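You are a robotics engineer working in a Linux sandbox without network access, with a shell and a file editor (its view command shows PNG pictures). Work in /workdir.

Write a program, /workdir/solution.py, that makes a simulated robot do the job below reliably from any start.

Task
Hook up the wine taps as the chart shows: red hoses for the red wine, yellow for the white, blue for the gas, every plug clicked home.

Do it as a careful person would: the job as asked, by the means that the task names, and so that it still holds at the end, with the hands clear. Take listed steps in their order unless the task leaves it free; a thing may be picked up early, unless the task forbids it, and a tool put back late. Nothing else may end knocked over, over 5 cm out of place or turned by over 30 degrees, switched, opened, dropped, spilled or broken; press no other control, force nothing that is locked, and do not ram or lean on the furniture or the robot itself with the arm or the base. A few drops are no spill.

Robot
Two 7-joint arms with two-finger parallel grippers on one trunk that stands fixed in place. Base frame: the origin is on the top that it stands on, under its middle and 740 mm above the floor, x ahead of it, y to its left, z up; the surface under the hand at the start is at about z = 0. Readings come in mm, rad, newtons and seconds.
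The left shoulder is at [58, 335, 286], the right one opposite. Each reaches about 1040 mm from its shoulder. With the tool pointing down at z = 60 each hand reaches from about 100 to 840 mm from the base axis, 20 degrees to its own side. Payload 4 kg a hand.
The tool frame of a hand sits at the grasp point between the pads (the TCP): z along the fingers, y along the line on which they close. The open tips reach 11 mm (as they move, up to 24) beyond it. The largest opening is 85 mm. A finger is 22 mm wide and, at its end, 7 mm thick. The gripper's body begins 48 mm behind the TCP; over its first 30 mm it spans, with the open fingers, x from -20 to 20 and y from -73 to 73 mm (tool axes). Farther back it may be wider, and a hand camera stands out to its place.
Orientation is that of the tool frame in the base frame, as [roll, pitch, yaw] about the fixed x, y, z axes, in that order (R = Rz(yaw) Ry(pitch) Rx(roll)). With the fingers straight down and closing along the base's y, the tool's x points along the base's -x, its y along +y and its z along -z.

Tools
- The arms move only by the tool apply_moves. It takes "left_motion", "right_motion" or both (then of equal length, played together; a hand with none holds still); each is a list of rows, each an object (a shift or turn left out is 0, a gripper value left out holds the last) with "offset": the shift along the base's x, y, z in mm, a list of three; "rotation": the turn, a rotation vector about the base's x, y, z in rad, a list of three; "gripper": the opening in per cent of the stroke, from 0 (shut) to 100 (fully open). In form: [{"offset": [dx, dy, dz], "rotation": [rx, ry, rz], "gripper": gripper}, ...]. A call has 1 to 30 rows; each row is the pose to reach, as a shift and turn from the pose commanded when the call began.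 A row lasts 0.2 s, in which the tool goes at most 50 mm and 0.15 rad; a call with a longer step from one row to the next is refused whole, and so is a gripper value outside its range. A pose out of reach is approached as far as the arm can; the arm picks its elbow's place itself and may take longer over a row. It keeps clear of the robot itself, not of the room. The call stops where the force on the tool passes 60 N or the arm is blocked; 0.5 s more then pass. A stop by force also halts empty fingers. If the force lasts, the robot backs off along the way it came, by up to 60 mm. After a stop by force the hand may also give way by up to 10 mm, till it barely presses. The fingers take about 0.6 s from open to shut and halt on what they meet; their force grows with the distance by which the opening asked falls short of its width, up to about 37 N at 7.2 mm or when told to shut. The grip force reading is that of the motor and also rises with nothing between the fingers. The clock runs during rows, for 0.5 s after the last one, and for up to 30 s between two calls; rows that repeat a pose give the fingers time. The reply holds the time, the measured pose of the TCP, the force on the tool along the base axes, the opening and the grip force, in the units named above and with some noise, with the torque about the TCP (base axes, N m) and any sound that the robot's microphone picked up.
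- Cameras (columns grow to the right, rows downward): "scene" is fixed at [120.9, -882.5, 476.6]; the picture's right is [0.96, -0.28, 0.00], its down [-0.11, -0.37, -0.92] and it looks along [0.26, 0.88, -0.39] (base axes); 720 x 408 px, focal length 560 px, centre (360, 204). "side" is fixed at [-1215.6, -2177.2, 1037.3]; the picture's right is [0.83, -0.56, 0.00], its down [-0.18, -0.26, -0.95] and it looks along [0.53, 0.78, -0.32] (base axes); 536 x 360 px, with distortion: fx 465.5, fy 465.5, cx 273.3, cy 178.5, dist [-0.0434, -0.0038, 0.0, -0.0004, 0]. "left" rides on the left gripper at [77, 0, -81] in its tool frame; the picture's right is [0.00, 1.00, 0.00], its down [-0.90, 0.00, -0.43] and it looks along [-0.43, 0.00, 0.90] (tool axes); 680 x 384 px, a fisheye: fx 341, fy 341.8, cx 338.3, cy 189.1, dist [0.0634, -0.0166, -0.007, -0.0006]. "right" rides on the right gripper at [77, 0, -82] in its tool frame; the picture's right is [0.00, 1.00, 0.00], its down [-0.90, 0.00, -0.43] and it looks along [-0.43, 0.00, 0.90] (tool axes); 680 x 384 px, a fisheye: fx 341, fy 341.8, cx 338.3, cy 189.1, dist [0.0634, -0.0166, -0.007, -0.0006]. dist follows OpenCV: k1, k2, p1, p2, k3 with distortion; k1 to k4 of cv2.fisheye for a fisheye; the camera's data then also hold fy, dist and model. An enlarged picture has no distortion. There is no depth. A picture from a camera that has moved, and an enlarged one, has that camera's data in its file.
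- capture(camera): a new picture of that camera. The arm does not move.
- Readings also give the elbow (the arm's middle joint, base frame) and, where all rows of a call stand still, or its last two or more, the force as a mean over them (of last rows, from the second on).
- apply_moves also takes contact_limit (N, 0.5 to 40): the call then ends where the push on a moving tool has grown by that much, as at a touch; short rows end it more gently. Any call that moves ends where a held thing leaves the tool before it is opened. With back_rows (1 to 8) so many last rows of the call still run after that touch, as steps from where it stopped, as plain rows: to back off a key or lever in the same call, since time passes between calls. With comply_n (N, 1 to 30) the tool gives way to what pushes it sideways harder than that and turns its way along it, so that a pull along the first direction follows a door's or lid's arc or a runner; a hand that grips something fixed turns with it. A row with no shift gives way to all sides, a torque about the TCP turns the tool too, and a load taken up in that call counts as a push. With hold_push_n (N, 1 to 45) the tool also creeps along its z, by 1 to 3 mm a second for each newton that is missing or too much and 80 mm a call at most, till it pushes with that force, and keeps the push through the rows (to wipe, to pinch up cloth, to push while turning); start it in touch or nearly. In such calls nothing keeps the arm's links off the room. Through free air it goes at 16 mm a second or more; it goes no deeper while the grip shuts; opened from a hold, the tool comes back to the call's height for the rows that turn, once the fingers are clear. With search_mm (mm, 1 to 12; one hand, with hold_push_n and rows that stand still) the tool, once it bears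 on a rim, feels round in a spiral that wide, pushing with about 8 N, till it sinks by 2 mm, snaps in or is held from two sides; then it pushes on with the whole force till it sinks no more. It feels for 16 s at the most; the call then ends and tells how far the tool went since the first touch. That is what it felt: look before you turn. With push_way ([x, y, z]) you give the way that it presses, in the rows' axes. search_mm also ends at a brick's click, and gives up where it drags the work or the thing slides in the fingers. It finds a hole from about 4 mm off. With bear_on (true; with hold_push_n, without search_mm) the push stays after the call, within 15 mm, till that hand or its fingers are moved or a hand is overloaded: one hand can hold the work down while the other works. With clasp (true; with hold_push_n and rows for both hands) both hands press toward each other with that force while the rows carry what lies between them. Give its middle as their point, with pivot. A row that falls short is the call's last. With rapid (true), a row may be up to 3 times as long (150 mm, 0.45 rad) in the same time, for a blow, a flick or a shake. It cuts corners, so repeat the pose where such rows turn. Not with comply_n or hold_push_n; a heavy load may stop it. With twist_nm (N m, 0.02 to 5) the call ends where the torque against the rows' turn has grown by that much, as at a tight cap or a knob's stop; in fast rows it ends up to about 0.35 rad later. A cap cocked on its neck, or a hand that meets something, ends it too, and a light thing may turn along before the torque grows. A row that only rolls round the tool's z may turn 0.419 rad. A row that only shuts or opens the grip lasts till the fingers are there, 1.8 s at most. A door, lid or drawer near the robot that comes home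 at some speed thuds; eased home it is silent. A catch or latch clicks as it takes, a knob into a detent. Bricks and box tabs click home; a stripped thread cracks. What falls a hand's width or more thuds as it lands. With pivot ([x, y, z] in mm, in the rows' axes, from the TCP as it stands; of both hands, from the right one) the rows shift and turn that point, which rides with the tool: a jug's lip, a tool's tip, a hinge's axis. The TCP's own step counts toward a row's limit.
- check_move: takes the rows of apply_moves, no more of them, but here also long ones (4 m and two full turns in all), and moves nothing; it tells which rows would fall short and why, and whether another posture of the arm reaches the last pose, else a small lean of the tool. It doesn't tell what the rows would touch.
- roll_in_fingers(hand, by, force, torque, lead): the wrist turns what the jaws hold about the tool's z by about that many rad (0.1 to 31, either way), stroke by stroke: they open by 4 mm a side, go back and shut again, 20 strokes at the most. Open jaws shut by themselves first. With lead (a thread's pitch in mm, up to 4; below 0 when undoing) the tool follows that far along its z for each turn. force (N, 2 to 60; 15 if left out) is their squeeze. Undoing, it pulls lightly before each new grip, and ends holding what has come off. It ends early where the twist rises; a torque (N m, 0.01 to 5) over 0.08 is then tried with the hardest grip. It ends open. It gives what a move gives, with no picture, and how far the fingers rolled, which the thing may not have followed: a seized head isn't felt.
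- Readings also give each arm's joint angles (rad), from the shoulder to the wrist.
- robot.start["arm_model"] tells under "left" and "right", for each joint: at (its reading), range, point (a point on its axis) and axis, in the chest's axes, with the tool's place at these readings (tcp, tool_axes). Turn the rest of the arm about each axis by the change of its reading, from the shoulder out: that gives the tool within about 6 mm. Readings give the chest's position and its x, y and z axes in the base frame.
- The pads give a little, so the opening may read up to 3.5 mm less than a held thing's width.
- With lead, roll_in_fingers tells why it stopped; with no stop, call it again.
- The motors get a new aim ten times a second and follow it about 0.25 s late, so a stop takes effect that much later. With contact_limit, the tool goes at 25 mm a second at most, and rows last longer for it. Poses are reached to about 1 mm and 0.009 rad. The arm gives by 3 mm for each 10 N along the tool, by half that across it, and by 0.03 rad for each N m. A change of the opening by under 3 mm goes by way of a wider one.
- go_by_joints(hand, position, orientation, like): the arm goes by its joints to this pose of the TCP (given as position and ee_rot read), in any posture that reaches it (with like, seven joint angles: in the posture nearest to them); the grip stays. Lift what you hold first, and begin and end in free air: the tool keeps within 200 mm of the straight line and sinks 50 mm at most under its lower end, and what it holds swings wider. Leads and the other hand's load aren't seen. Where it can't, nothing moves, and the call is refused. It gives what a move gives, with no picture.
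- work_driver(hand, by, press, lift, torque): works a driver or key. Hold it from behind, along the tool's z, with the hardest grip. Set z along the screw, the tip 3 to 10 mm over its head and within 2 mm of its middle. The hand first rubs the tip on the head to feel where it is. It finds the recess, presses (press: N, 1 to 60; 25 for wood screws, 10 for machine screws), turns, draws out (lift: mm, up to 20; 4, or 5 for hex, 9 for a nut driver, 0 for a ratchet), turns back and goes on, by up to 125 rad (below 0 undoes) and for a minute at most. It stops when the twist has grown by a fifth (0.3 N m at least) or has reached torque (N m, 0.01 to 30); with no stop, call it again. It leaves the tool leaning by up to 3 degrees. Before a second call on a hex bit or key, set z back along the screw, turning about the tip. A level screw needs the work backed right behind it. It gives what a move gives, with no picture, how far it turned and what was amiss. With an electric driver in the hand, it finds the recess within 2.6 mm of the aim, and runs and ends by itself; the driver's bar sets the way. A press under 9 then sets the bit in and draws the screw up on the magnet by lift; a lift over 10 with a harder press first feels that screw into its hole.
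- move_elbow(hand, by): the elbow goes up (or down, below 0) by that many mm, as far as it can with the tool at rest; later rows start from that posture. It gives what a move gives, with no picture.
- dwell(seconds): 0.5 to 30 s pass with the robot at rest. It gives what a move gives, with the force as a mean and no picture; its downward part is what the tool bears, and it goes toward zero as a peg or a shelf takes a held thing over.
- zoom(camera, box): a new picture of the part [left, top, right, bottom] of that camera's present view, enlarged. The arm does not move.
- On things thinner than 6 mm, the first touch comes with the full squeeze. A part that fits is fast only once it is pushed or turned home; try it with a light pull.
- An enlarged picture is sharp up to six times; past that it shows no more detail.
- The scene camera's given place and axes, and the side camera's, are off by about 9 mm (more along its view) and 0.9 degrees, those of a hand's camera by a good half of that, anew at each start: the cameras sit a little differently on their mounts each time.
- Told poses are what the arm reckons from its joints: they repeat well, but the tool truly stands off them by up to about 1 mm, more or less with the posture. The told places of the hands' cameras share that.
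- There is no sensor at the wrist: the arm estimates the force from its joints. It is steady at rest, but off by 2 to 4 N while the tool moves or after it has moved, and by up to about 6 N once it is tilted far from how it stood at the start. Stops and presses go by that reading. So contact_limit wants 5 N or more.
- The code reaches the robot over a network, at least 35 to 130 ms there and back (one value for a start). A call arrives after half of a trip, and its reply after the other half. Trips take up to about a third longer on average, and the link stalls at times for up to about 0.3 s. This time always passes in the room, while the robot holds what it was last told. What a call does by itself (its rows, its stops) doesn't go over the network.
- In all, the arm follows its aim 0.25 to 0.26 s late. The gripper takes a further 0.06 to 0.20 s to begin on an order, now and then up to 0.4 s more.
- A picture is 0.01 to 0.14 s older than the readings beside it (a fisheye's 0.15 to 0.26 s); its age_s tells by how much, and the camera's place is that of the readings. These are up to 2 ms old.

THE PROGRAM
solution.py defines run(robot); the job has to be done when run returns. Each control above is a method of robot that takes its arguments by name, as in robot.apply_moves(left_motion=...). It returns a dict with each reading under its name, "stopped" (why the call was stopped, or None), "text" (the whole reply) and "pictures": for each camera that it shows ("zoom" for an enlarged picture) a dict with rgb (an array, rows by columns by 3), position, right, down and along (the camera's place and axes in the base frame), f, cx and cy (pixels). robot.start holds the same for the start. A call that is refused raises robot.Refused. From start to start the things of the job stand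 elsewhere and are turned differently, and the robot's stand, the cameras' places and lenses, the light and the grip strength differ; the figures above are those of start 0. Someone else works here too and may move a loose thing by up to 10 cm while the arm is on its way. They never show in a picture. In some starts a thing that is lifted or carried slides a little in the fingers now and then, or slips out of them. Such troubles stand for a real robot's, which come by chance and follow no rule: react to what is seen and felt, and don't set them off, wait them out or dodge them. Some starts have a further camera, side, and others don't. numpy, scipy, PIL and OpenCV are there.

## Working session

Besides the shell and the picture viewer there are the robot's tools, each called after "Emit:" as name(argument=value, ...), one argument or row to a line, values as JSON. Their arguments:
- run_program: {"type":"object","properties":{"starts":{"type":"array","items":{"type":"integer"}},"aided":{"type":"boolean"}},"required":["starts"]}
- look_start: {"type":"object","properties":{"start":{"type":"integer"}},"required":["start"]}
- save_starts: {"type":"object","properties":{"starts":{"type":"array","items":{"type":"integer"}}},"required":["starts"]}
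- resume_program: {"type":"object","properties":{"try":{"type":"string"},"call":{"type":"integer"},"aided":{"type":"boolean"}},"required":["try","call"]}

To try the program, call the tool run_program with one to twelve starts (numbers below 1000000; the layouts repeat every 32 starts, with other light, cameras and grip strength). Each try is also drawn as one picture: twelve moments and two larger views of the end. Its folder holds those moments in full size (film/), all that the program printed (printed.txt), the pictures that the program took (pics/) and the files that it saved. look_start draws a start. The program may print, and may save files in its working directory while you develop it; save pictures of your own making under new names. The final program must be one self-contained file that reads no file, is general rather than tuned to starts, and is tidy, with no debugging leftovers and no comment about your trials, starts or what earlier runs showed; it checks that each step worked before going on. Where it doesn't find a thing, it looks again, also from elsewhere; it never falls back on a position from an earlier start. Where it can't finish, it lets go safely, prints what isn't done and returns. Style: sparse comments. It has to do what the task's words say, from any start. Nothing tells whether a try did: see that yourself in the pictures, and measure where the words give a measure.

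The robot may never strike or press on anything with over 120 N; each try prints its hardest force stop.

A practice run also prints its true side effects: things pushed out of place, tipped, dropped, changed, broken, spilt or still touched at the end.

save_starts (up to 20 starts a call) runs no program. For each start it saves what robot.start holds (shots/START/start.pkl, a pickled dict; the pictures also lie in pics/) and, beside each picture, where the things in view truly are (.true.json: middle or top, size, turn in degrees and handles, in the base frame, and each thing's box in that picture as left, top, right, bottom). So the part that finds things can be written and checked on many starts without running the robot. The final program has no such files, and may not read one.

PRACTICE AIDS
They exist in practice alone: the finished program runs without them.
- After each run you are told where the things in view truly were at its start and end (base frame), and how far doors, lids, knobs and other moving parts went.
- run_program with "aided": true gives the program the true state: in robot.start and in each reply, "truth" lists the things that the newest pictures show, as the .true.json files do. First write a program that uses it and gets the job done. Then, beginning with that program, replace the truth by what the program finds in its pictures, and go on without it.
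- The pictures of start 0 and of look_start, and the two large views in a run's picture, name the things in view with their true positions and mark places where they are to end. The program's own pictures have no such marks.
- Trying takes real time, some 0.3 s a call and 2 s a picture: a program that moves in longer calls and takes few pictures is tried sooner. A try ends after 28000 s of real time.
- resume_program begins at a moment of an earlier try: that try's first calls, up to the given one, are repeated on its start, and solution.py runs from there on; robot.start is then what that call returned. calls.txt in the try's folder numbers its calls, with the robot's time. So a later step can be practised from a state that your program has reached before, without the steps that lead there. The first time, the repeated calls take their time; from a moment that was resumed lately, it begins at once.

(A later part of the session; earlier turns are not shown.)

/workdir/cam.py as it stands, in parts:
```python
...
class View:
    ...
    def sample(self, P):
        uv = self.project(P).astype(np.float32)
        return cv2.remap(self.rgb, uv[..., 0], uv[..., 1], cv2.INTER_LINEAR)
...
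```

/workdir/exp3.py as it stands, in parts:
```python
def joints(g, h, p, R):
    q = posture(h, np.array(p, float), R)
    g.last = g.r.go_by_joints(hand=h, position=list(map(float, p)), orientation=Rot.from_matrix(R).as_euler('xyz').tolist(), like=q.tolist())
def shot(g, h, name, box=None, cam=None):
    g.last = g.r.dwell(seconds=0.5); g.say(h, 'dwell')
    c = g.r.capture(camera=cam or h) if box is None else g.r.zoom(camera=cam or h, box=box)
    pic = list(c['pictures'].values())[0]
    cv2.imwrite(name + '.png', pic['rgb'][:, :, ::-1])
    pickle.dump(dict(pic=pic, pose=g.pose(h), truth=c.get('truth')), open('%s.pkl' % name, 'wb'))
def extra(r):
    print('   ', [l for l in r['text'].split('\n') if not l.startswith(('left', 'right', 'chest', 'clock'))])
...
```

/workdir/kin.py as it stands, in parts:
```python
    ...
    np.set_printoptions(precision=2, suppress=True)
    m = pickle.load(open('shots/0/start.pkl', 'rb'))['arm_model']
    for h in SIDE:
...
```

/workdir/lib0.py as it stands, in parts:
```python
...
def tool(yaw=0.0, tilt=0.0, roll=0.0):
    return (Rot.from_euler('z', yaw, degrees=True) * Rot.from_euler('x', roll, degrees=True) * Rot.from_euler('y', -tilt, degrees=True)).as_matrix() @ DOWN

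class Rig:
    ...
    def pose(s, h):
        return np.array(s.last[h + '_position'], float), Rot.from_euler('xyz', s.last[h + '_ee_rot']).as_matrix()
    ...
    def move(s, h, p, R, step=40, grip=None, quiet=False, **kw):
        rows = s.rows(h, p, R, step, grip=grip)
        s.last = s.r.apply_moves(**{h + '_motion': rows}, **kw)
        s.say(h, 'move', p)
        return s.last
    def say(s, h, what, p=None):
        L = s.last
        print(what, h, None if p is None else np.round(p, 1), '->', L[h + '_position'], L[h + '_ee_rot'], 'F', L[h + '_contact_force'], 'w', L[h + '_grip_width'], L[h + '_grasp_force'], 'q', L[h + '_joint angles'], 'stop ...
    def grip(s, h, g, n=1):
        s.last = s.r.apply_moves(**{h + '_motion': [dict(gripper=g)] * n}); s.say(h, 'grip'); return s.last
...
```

```bash
cd /workdir; sed 's/ q \[[^]]*\]//; s/ {}//' runs/006_start0/log.txt | grep -v '^    \[\]' | cut -c1-220; python3 -c "
import cv2,numpy as np,pickle
d='runs/006_start0/'
r=lambda n:cv2.imread(d+n+'.png')
z=lambda n:cv2.resize(r(n),(453,453),interpolation=cv2.INTER_AREA)
a=np.vstack([np.hstack([r('hover'),r('pre')])[:,:1359],np.hstack([z('prez'),z('in6'),z('inz')]),np.hstack([z('sc'),z('sc2'),z('outz')])])
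cv2.imwrite('tmp/v.png',a)
for n in ['held0','pre','in2','in6','in10','inz','outz']:
    try: t=pickle.load(open(d+n+'.pkl','rb')); print(n,t['pose'][0],[q for q in t['truth'] if q['name']=='red plug' and abs(q['centre'][1])<20])
    except Exception as e: print(e)
"
```

```text
move left [320 300 400] -> [319.9, 300.0, 399.8] [-3.142, 0.003, 3.141] F [-0.6, -0.1, -0.4] w 85.3 0.0 stop None t 3.2
move right [ 320 -190  340] -> [320.3, -190.2, 339.5] [-3.141, 0.007, 3.14] F [1.8, -1.7, 1.0] w 85.3 0.1 stop None t 7.1
move right [355.   -7.9  70. ] -> [354.8, -7.8, 69.7] [-3.138, 0.345, -3.051] F [0.7, -1.6, 1.1] w 29.5 0.1 stop None t 13.6
dwell right None -> [354.8, -7.8, 70.1] [-3.138, 0.345, -3.051] F [0.1, -1.4, 0.0] w 29.5 0.0 stop None t 14.7
move right [355.   -7.9  35. ] -> [354.9, -8.0, 34.7] [3.14, 0.358, -3.053] F [1.8, -1.0, 0.5] w 29.5 0.1 stop None t 15.8
move right [355.   -7.9  18. ] -> [355.7, -7.2, 26.1] [3.136, 0.349, -3.054] F [-0.9, -1.3, 1.0] w 29.5 0.0 stop stopped in row 5 (right hand): the force on the tool changed by as much as was asked; the commanded pose no
    ["stopped in row 5 (right hand): the force on the tool changed by as much as was asked; the commanded pose now lies on the row's line, as far along as the tool got"]
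dwell right None -> [355.7, -7.3, 26.1] [3.136, 0.349, -3.054] F [-0.5, -1.5, 0.9] w 29.5 0.0 stop None t 18.6
move right [355.   -7.9  27. ] -> [354.5, -8.0, 27.2] [-3.14, 0.346, -3.051] F [0.5, -1.1, 0.2] w 29.5 0.0 stop None t 19.6
grip right None -> [354.6, -8.0, 27.1] [-3.14, 0.346, -3.051] F [1.5, -0.5, 0.9] w 16.8 36.7 stop None t 20.6
dwell right None -> [354.6, -8.0, 27.2] [-3.14, 0.346, -3.051] F [1.2, -0.3, 1.0] w 16.8 36.7 stop None t 21.8
move right [345.   -7.9  70. ] -> [344.7, -8.5, 69.8] [-3.14, 0.347, -3.059] F [1.6, -2.3, -0.2] w 16.8 37.2 stop None t 23.1
move right [366.    4.2  62.7] -> [366.0, 4.6, 62.5] [-3.14, 0.354, -3.14] F [1.6, -1.7, 0.9] w 16.8 36.9 stop None t 24.1
move right [366.    4.2  62.7] -> [366.0, 4.6, 62.3] [-3.14, 0.354, -3.138] F [1.3, -1.9, 0.8] w 16.8 36.8 stop None t 24.9
dwell right None -> [366.0, 4.6, 62.4] [-3.14, 0.354, -3.138] F [1.5, -1.5, 0.9] w 16.8 36.5 stop None t 26.1
dwell right None -> [366.0, 4.6, 62.3] [-3.14, 0.354, -3.138] F [1.7, -1.3, 1.0] w 16.8 36.5 stop None t 27.3
dwell right None -> [366.0, 4.6, 62.4] [-3.14, 0.354, -3.138] F [1.5, -1.0, 0.7] w 16.8 36.8 stop None t 28.6
move right [376.    4.2  62.7] -> [376.6, 3.4, 63.1] [3.14, 0.346, 3.135] F [-0.8, -1.7, -0.9] w 16.8 37.2 stop None t 30.2
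move right [377.5   4.2  62.7] -> [376.6, 4.7, 63.3] [3.14, 0.346, -3.138] F [0.0, -2.4, -0.6] w 16.8 36.3 stop None t 31.0
move right [379.    4.2  62.7] -> [379.2, 3.8, 61.7] [3.14, 0.346, -3.14] F [-0.4, -0.9, 0.3] w 16.8 36.4 stop None t 31.8
dwell right None -> [379.1, 3.7, 61.6] [-3.142, 0.346, -3.138] F [-0.3, -0.6, 0.8] w 16.8 36.9 stop None t 32.9
move right [380.5   4.2  62.7] -> [380.7, 5.0, 62.7] [-3.14, 0.354, 3.138] F [1.8, -0.8, -0.3] w 16.8 37.1 stop None t 33.9
move right [382.    4.2  62.7] -> [381.6, 5.0, 63.4] [3.138, 0.347, 3.138] F [-1.3, -0.1, -0.5] w 16.8 36.9 stop None t 34.7
move right [383.5   4.2  62.7] -> [383.1, 4.5, 63.1] [3.14, 0.349, -3.135] F [-1.6, 0.8, -0.3] w 16.8 36.7 stop None t 35.5
move right [385.    4.2  62.7] -> [384.1, 4.9, 63.2] [3.138, 0.349, 3.138] F [-4.0, 1.3, 3.9] w 16.8 36.9 stop None t 36.3
dwell right None -> [384.2, 4.9, 63.1] [3.136, 0.349, 3.136] F [-2.4, 1.5, 2.8] w 16.8 37.1 stop None t 37.5
move right [386.5   4.2  62.7] -> [385.9, 4.9, 62.9] [-3.138, 0.351, -3.138] F [-3.3, 3.9, 3.6] w 16.8 36.5 stop None t 38.4
move right [388.    4.2  62.7] -> [387.2, 4.9, 63.2] [-3.138, 0.351, -3.136] F [-5.6, 5.5, 3.8] w 16.8 37.0 stop None t 39.2
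move right [389.5   4.2  62.7] -> [388.3, 4.7, 62.9] [3.138, 0.346, -3.14] F [-8.0, 3.9, 5.7] w 16.8 37.3 stop None t 40.1
move right [391.    4.2  62.7] -> [389.1, 4.7, 63.1] [3.142, 0.345, -3.14] F [-11.7, 4.4, 4.8] w 16.8 36.3 stop None t 40.9
dwell right None -> [389.2, 4.7, 63.1] [3.142, 0.345, -3.14] F [-11.2, 4.9, 4.4] w 16.8 36.6 stop None t 42.0
move right [392.5   4.2  62.7] -> [392.8, 4.8, 63.0] [3.14, 0.347, -3.14] F [-11.5, 4.2, 6.9] w 16.8 36.6 stop None t 43.1
    ['heard: snap']
move right [394.    4.2  62.7] -> [393.2, 4.9, 62.9] [-3.142, 0.349, 3.141] F [-12.2, 4.7, 8.3] w 16.8 36.4 stop None t 44.0
move right [395.5   4.2  62.7] -> [393.2, 4.9, 62.9] [3.142, 0.347, -3.14] F [-15.7, 4.7, 9.2] w 16.8 36.9 stop None t 44.8
move right [397.    4.2  62.7] -> [393.4, 4.9, 63.0] [3.14, 0.341, -3.135] F [-23.9, 6.2, 10.4] w 16.8 36.6 stop None t 45.8
move right [398.5   4.2  62.7] -> [396.3, 4.9, 62.1] [3.136, 0.347, -3.14] F [-25.4, 5.5, 9.1] w 16.8 36.6 stop None t 46.8
dwell right None -> [396.3, 4.9, 62.1] [3.138, 0.347, -3.138] F [-25.2, 6.3, 8.4] w 16.8 36.5 stop None t 48.0
dwell right None -> [396.3, 4.9, 62.1] [3.138, 0.347, -3.138] F [-25.4, 6.2, 8.7] w 16.8 37.2 stop None t 49.3
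move right [394.8   4.9  62.1] -> [396.2, 5.2, 62.0] [-3.138, 0.352, 3.136] F [-22.6, 5.6, 8.8] w 16.8 37.1 stop None t 50.3
move right [394.7   5.2  62. ] -> [396.2, 4.9, 61.9] [3.136, 0.356, 3.139] F [-20.0, 6.2, 9.2] w 16.8 36.8 stop None t 51.1
move right [394.7   4.9  61.9] -> [396.3, 5.0, 62.1] [-3.138, 0.347, -3.138] F [-15.3, 6.6, 6.7] w 16.8 36.7 stop None t 51.9
move right [394.8   5.   62.1] -> [396.2, 4.9, 62.0] [3.135, 0.354, 3.14] F [-14.0, 7.9, 7.6] w 16.8 36.5 stop None t 52.7
move right [394.7   4.9  62. ] -> [396.2, 5.1, 62.0] [3.142, 0.351, 3.136] F [-10.4, 7.1, 7.2] w 16.8 37.4 stop None t 53.5
move right [394.7   5.1  62. ] -> [396.2, 5.0, 62.0] [-3.142, 0.353, -3.141] F [-9.5, 6.7, 6.4] w 16.8 36.3 stop None t 54.4
move right [394.7   5.   62. ] -> [396.3, 5.0, 62.2] [-3.14, 0.346, -3.142] F [-6.4, 7.7, 5.5] w 16.8 36.9 stop None t 55.2
move right [394.8   5.   62.2] -> [396.2, 4.9, 62.0] [3.138, 0.353, -3.141] F [-4.8, 7.4, 4.1] w 16.8 36.6 stop None t 56.0
move right [394.7   4.9  62. ] -> [396.2, 5.0, 62.1] [-3.14, 0.349, -3.14] F [-1.0, 8.7, 2.3] w 16.8 36.4 stop None t 56.8
move right [394.7   5.   62.1] -> [396.2, 5.0, 62.1] [-3.138, 0.351, -3.142] F [1.0, 8.4, 2.2] w 16.8 36.5 stop None t 57.6
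move right [394.7   5.   62.1] -> [396.1, 4.8, 62.0] [3.133, 0.354, 3.138] F [3.4, 10.1, 2.2] w 16.8 37.1 stop None t 58.5
move right [394.6   4.8  62. ] -> [396.1, 5.1, 62.1] [3.141, 0.349, 3.136] F [8.2, 11.3, 0.2] w 16.8 36.8 stop None t 59.3
dwell right None -> [396.1, 5.1, 62.1] [3.141, 0.349, 3.136] F [8.2, 11.4, 0.3] w 16.8 37.0 stop None t 60.4
held0 [354.6  -8.   27.2] [{'name': 'red plug', 'centre': [365.0, -7.0, 9.0], 'size': [17.0, 17.0, 50.0], 'yaw': -85.0, 'tilt': 90, 'foot_top_z': [0.0, 17.0]}]
pre [366.    4.6  62.4] [{'name': 'red plug', 'centre': [377.0, 4.0, 44.0], 'size': [17.0, 17.0, 50.0], 'yaw': -90.0, 'tilt': 91, 'foot_top_z': [35.0, 53.0]}]
in2 [379.1   3.7  61.6] [{'name': 'red plug', 'centre': [390.0, 4.0, 43.0], 'size': [17.0, 17.0, 50.0], 'yaw': -90.0, 'tilt': 90, 'foot_top_z': [34.0, 52.0]}]
in6 [384.2   4.9  63.1] [{'name': 'red plug', 'centre': [395.0, 5.0, 45.0], 'size': [17.0, 17.0, 50.0], 'yaw': -90.0, 'tilt': 91, 'foot_top_z': [36.0, 54.0]}]
in10 [389.2   4.7  63.1] [{'name': 'red plug', 'centre': [400.0, 5.0, 44.0], 'size': [17.0, 17.0, 50.0], 'yaw': -90.0, 'tilt': 91, 'foot_top_z': [35.0, 54.0]}]
inz [396.3   4.9  62.1] [{'name': 'red plug', 'centre': [404.0, 5.0, 45.0], 'size': [17.0, 17.0, 50.0], 'yaw': -90.0, 'tilt': 91, 'foot_top_z': [35.0, 54.0]}]
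outz [396.1   5.1  62.1] [{'name': 'red plug', 'centre': [404.0, 5.0, 45.0], 'size': [17.0, 17.0, 50.0], 'yaw': -90.0, 'tilt': 91, 'foot_top_z': [35.0, 54.0]}]
```

View /workdir/tmp/v.png

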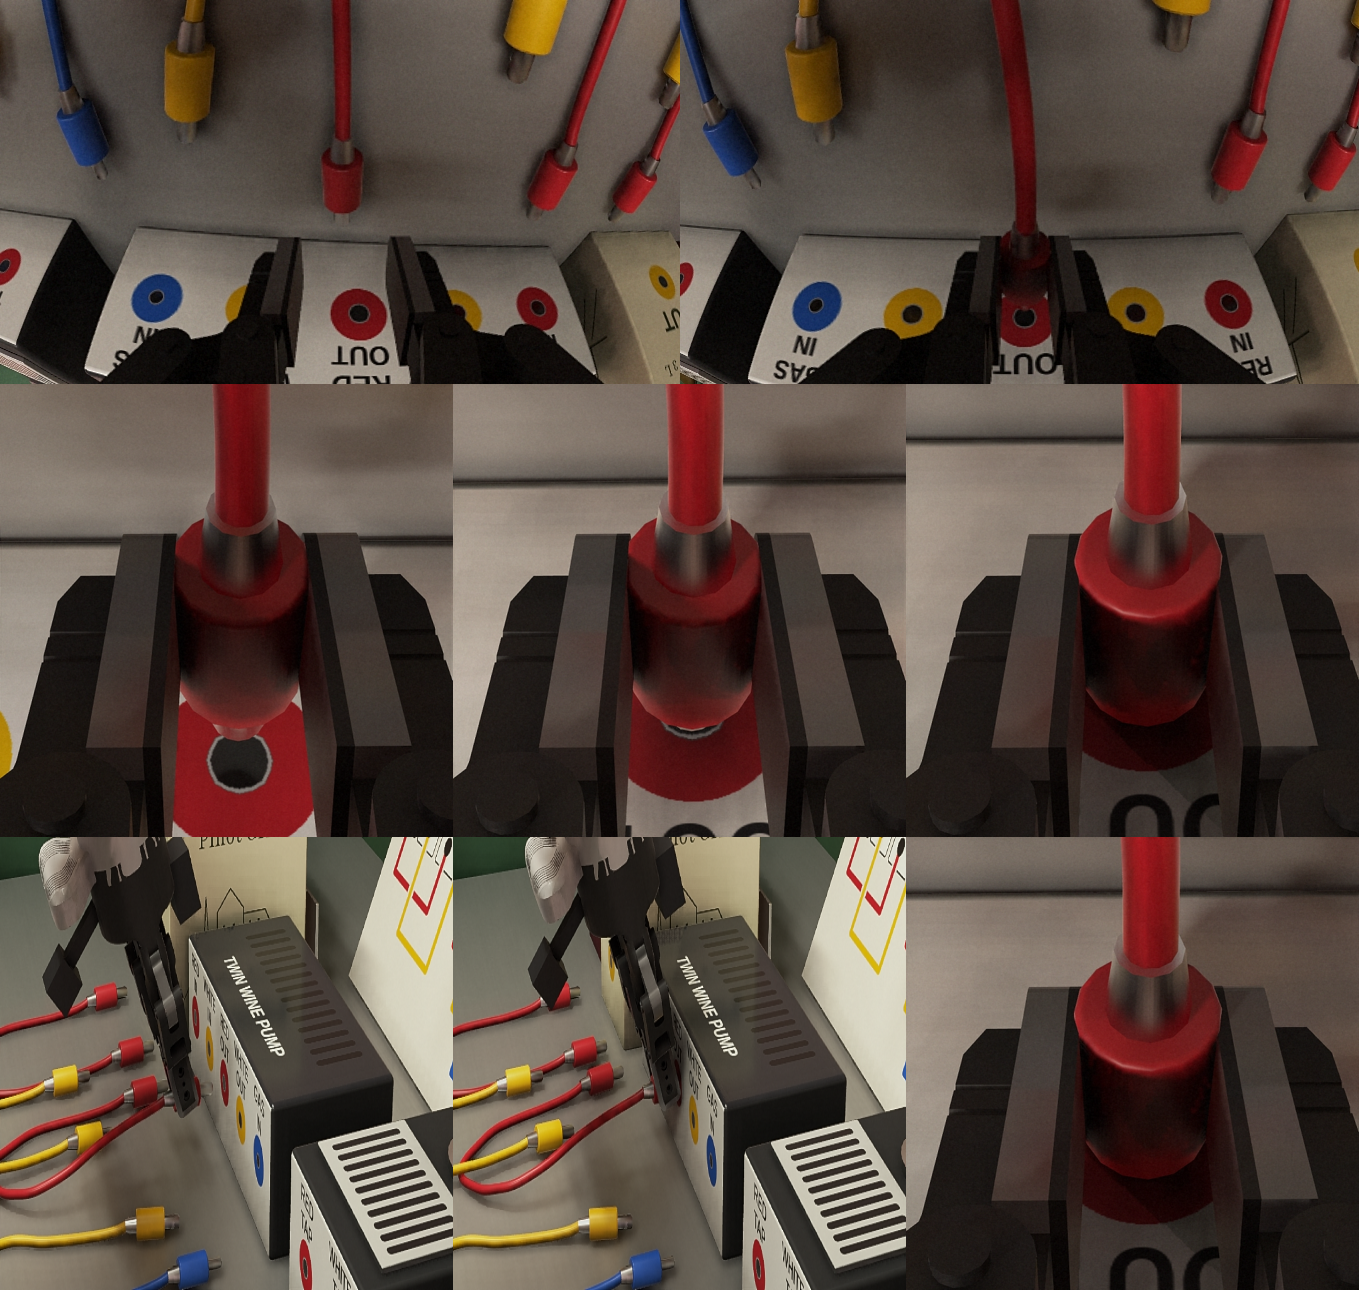

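```bash
cd /workdir; cat > exp4.py <<'E'
exec(open('/dev/null').read())
E
python3 - <<'E'
s=open('/workdir/exp3.py').read()
s=s[:s.index('def run')]+'''
def settle(g, h, p, R):
    for k in range(4):
        g.move(h, p, R, step=20)
        if np.linalg.norm(g.pose(h)[0] - p) < 0.5: break
def run(robot):
    import sys; sys.stdout = open('log.txt', 'w', buffering=1)
    g = Rig(robot); h = 'right'
    g.move('left', [320, 300, 400], tool()); joints(g, 'left', [260, 400, 450], tool(60))
    g.move(h, [320, -190, 340], tool()); joints(g, h, [300, -130, 200], tool(0, 0))
    g.grip(h, 20)
    joints(g, 'left', [300, 120, 240], tool(-90, 65))
    shot(g, h, 'side', [130, 0, 550, 384], 'left')
    g.move(h, [300, -130, 200], tool(-90, 0))
    shot(g, h, 'front', [130, 0, 550, 384], 'left')
    g.move(h, [250, -330, 400], tool(-90, 0))
    g.move('left', [330, 50, 300], tool(-70, 55))
    shot(g, h, 'taps', None, 'left')
    joints(g, 'left', [260, 400, 450], tool(60))
    joints(g, h, [330, 130, 250], tool(5, 20))
    R = tool(5, 20); a = np.array([np.cos(np.radians(5)), np.sin(np.radians(5)), 0])
    body = np.array([355, 156, 0]) - 1.5 * a
    p = body - 9 * a
    g.move(h, p + [0, 0, 70], R, grip=35)
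    g.move(h, p + [0, 0, 27], R, step=20)
    extra(g.grip(h, 0))
    g.move(h, p + [-10, 0, 70], R, step=20)
    R = tool(0, 20)
    S = np.array([402, 209.3, 44.2])
    pre = S + [-5 - 9 - 13.5 - 13, 0, 18.5]
    for dy, dz in ((2, 0), (3, 0), (0, 2), (0, -2), (0, 3), (4, 0)):
        q = pre + [0, dy, dz]
        print('TRY', dy, dz)
        settle(g, h, q, R)
        extra(g.move(h, q + [13, 0, 0], R, step=2, contact_limit=6))
        g.move(h, q, R, step=5)
    q = pre + [3, 2.5, 2.5]
    settle(g, h, q, R)
    r = g.last = robot.apply_moves(right_motion=[{}] * 5, hold_push_n=20, search_mm=6, push_way=[1, 0, 0]); g.say(h, 'search'); extra(r)
    shot(g, h, 'inz', [260, 180, 420, 340])
    shot(g, h, 'sc2', [300, 100, 450, 240], 'scene')
    extra(g.move(h, g.pose(h)[0] + [-12, 0, 0], R, step=2, contact_limit=25))
    shot(g, h, 'outz', [260, 180, 420, 340])
'''
open('/workdir/exp4.py','w').write(s)
E
cat lib0.py <(sed '/^if __name__/,$d' kin.py) exp4.py > solution.py
```

```text
(no output)
```

Emit:
run_program(
  starts=[0],
  aided=true,
)

```text
start 0: the program ran to its end; ended at 99 s after 64 calls; force stops 0; side effects: wt hose red b is still touched; picture: runs/007_start0/film.png
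truly, at the start (base frame, mm): red hose middle [240.0, 197.0, 4.0]; red plug middle [348.0, 256.0, 9.0], turned -85.0 degrees; red plug middle [355.0, 156.0, 9.0], turned -85.0 degrees; yellow hose middle [168.0, 84.0, 6.0]; yellow plug middle [277.0, 135.0, 9.0], turned -89.0 degrees; yellow plug middle [283.0, 48.0, 9.0], turned -85.0 degrees; red hose middle [249.0, 31.0, 4.0]; red plug middle [356.0, 92.0, 9.0], turned -84.0 degrees; red plug middle [365.0, -7.0, 9.0], turned -85.0 degrees; yellow hose middle [202.0, -95.0, 6.0]; yellow plug middle [321.0, -67.0, 9.0], turned -102.0 degrees; yellow plug middle [300.0, -175.0, 9.0], turned -106.0 degrees; blue hose middle [230.0, -211.0, 4.0]; blue plug middle [345.0, -123.0, 9.0], turned -90.0 degrees; blue plug middle [348.0, -296.0, 9.0], turned -89.0 degrees; white wine box middle [483.0, 211.0, 110.0], turned -89.0 degrees
truly, at the end (base frame, mm): red hose middle [278.0, 248.0, 16.0]; red plug middle [384.0, 294.0, 9.0], turned -92.0 degrees; red plug middle [393.0, 212.0, 45.0], turned -90.0 degrees; yellow hose middle [168.0, 84.0, 6.0]; yellow plug middle [277.0, 135.0, 9.0], turned -89.0 degrees; yellow plug middle [283.0, 48.0, 9.0], turned -85.0 degrees; red hose middle [249.0, 31.0, 4.0]; red plug middle [356.0, 92.0, 9.0], turned -84.0 degrees; red plug middle [365.0, -7.0, 9.0], turned -85.0 degrees; yellow hose middle [202.0, -95.0, 6.0]; yellow plug middle [321.0, -67.0, 9.0], turned -102.0 degrees; yellow plug middle [300.0, -175.0, 9.0], turned -106.0 degrees; blue hose middle [230.0, -211.0, 4.0]; blue plug middle [345.0, -123.0, 9.0], turned -90.0 degrees; blue plug middle [348.0, -296.0, 9.0], turned -89.0 degrees; white wine box middle [498.0, 211.0, 110.0], turned -90.0 degrees
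```

```bash
cd /workdir; sed 's/ q \[[^]]*\]//; s/ {}//; s/the commanded pose no.*//' runs/007_start0/log.txt | grep -v '^    \[\]' | grep -A1 -B1 'TRY\|stopped\|search\|heard' | grep -v '^--\|"stopped in'| cut -c1-330; cat > tmp/geo.py <<'E'
import sys; sys.path.insert(0,'.')
from rings import *
import pickle
d='runs/007_start0/'
fix=np.r_[-4.74,-.04,13.73,np.radians([-.35,-.57,.34])]
ims=[]
for n in('side','front'):
    t=pickle.load(open(d+n+'.pkl','rb')); v=View(t['pic'],fix); p=t['pose'][0]
    z,x=np.meshgrid(np.arange(270,-40,-.5),np.arange(-120,120,.5),indexing='ij')
    im=v.sample(p+np.dstack([x,0*x,z])); im=(255*(im/255)**.55).astype(np.uint8)
    for k in range(0,620,40): cv2.line(im,(0,k+20),(479,k+20),(0,255,0),1); cv2.putText(im,str(260-k//2),(0,k+18),0,.4,(255,0,0))
    for k in range(0,480,40): cv2.line(im,(k,0),(k,619),(0,255,0),1); cv2.putText(im,str(k//2-120),(k,612),0,.4,(255,0,0))
    ims.append(im)
v=View(pickle.load(open('shots/0/start.pkl','rb'))['pictures']['scene'])
z,x=np.meshgrid(np.arange(450,-15,-.75),np.arange(340,700,.75),indexing='ij')
im=v.sample(np.dstack([x,0*x-273,z]))
for k in range(0,620,40): cv2.line(im,(0,k),(479,k),(0,255,0),1); cv2.putText(im,str(450-k*3//4),(0,k),0,.4,(255,0,0))
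for k in range(0,480,40): cv2.line(im,(k,0),(k,619),(0,255,0),1); cv2.putText(im,str(k*3//4+340),(k,612),0,.4,(255,0,0))
ims.append(im)
cv2.imwrite('tmp/v.png',np.hstack(ims)[:,:,::-1])
for n in ['inz','outz']:
    t=pickle.load(open(d+n+'.pkl','rb')); print(n,t['pose'][0],[(q['name'],q['centre']) for q in t['truth'] if q['centre'][2]>30])
E
python3 tmp/geo.py
```

```text
move right [334.5 155.1  70. ] -> [335.1, 154.9, 69.8] [-3.14, 0.349, -3.056] F [2.2, -1.7, 0.5] w 16.8 37.7 stop None t 50.7
TRY 2 0
move right [361.5 211.3  62.7] -> [361.6, 211.8, 62.3] [3.14, 0.351, -3.138] F [-0.7, -2.9, -0.3] w 16.8 36.4 stop None t 52.2
move right [361.5 211.3  62.7] -> [361.4, 210.9, 62.2] [-3.138, 0.351, -3.136] F [1.4, -2.0, 1.7] w 16.8 36.9 stop None t 54.7
move right [374.5 211.3  62.7] -> [368.7, 210.4, 62.6] [-3.135, 0.349, -3.14] F [-0.4, -3.2, 0.2] w 16.8 36.4 stop stopped in row 6 (right hand): the force on the tool changed by as much as was asked; 
move right [361.5 211.3  62.7] -> [360.2, 212.7, 63.4] [3.136, 0.344, 3.142] F [-0.1, -1.2, -0.1] w 16.8 36.4 stop None t 57.6
TRY 3 0
move right [361.5 212.3  62.7] -> [362.3, 211.9, 62.2] [3.14, 0.353, -3.142] F [-0.1, -1.0, 1.1] w 16.8 37.1 stop None t 58.5
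move right [361.5 212.3  62.7] -> [361.6, 212.1, 63.2] [3.14, 0.354, 3.133] F [1.9, -2.7, -0.8] w 16.8 36.7 stop None t 61.0
move right [374.5 212.3  62.7] -> [370.5, 210.6, 62.3] [-3.138, 0.354, 3.138] F [3.3, -1.4, -0.3] w 17.2 36.3 stop stopped in row 7 (right hand): the force on the tool changed by as much as was asked; 
move right [361.5 212.3  62.7] -> [359.5, 213.6, 62.9] [3.134, 0.344, -3.136] F [1.4, -2.0, 0.3] w 17.2 37.4 stop None t 64.0
TRY 0 2
move right [361.5 209.3  64.7] -> [361.6, 209.5, 65.0] [-3.138, 0.349, 3.141] F [0.1, 0.0, 0.2] w 17.2 36.6 stop None t 64.8
move right [374.5 209.3  64.7] -> [368.2, 210.3, 63.1] [-3.138, 0.348, -3.14] F [-1.8, -0.8, -3.3] w 16.8 36.5 stop stopped in row 6 (right hand): the force on the tool changed by as much as was asked; 
move right [361.5 209.3  64.7] -> [361.7, 209.1, 66.4] [3.138, 0.351, 3.14] F [-0.3, -0.1, -0.3] w 16.8 36.7 stop None t 67.7
TRY 0 -2
move right [361.5 209.3  60.7] -> [360.5, 208.6, 60.1] [-3.138, 0.347, 3.142] F [-0.2, -2.7, 1.2] w 16.8 36.6 stop None t 68.5
move right [361.5 209.3  60.7] -> [361.4, 208.7, 60.6] [3.136, 0.351, 3.138] F [0.2, -0.7, -0.3] w 16.8 36.9 stop None t 70.9
move right [374.5 209.3  60.7] -> [366.8, 210.1, 62.0] [3.138, 0.349, -3.141] F [-1.6, -0.5, 1.8] w 16.8 36.7 stop stopped in row 6 (right hand): the force on the tool changed by as much as was asked; 
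move right [361.5 209.3  60.7] -> [361.0, 208.5, 59.2] [-3.136, 0.347, -3.138] F [2.4, -0.9, -0.7] w 16.8 37.2 stop None t 73.8
TRY 0 3
move right [361.5 209.3  65.7] -> [361.3, 209.6, 66.3] [-3.138, 0.347, 3.136] F [2.6, 0.2, 1.0] w 16.8 37.1 stop None t 74.6
move right [361.5 209.3  65.7] -> [361.5, 210.5, 65.8] [-3.133, 0.346, 3.14] F [-0.1, -0.4, 1.7] w 16.8 36.8 stop None t 77.1
move right [374.5 209.3  65.7] -> [366.2, 209.4, 63.7] [-3.138, 0.347, 3.142] F [-1.8, -0.4, -0.9] w 16.8 36.7 stop stopped in row 7 (right hand): the force on the tool changed by as much as was asked; 
move right [361.5 209.3  65.7] -> [362.3, 209.5, 68.4] [3.138, 0.36, 3.14] F [1.1, -1.4, 0.3] w 16.8 36.7 stop None t 80.0
TRY 4 0
move right [361.5 213.3  62.7] -> [361.5, 212.8, 61.7] [-3.14, 0.342, -3.142] F [0.8, -0.6, 2.6] w 16.8 36.5 stop None t 80.9
move right [361.5 213.3  62.7] -> [361.0, 212.5, 62.6] [-3.138, 0.351, -3.14] F [0.4, -0.3, 1.5] w 16.8 36.8 stop None t 83.4
move right [374.5 213.3  62.7] -> [366.5, 211.0, 61.8] [-3.138, 0.347, 3.136] F [-0.7, -4.0, 1.1] w 16.8 36.7 stop stopped in row 6 (right hand): the force on the tool changed by as much as was asked; 
move right [361.5 213.3  62.7] -> [361.1, 215.3, 64.5] [3.136, 0.349, -3.133] F [0.0, -1.3, 0.6] w 16.8 37.3 stop None t 86.2
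move right [364.5 211.8  65.2] -> [364.1, 211.9, 65.3] [-3.138, 0.347, -3.14] F [2.6, -1.2, -0.7] w 16.8 36.6 stop None t 87.8
search right None -> [393.9, 212.1, 63.2] [-3.101, 0.338, -3.126] F [-0.9, 0.4, 1.0] w 16.8 36.3 stop stopped in row 5 (right hand): it sank and bears again, or is held from two sides; the commanded pose is now the measured one t 93.5
    ['the right tool went since the first touch: [21.6, 0.9, 0.1]', 'heard: snap', 'stopped in row 5 (right hand): it sank and bears again, or is held from two sides; the commanded pose is now the measured one']
dwell right None -> [393.9, 212.1, 63.2] [-3.102, 0.34, -3.126] F [-0.1, 0.3, 0.9] w 16.8 36.7 stop None t 94.6
move right [381.9 212.1  63.2] -> [381.8, 212.3, 63.3] [3.138, 0.346, 3.14] F [2.2, -3.5, 1.9] w 16.8 37.1 stop None t 98.0
    ['heard: pop']
dwell right None -> [381.6, 211.5, 63.1] [3.14, 0.346, 3.138] F [-0.9, -3.8, 1.2] w 16.8 36.9 stop None t 99.1
inz [393.9 212.1  63.2] [('red plug', [405.0, 211.0, 45.0]), ('white wine box', [498.0, 211.0, 110.0])]
outz [381.6 211.5  63.1] [('red plug', [393.0, 212.0, 45.0]), ('white wine box', [498.0, 211.0, 110.0])]
```

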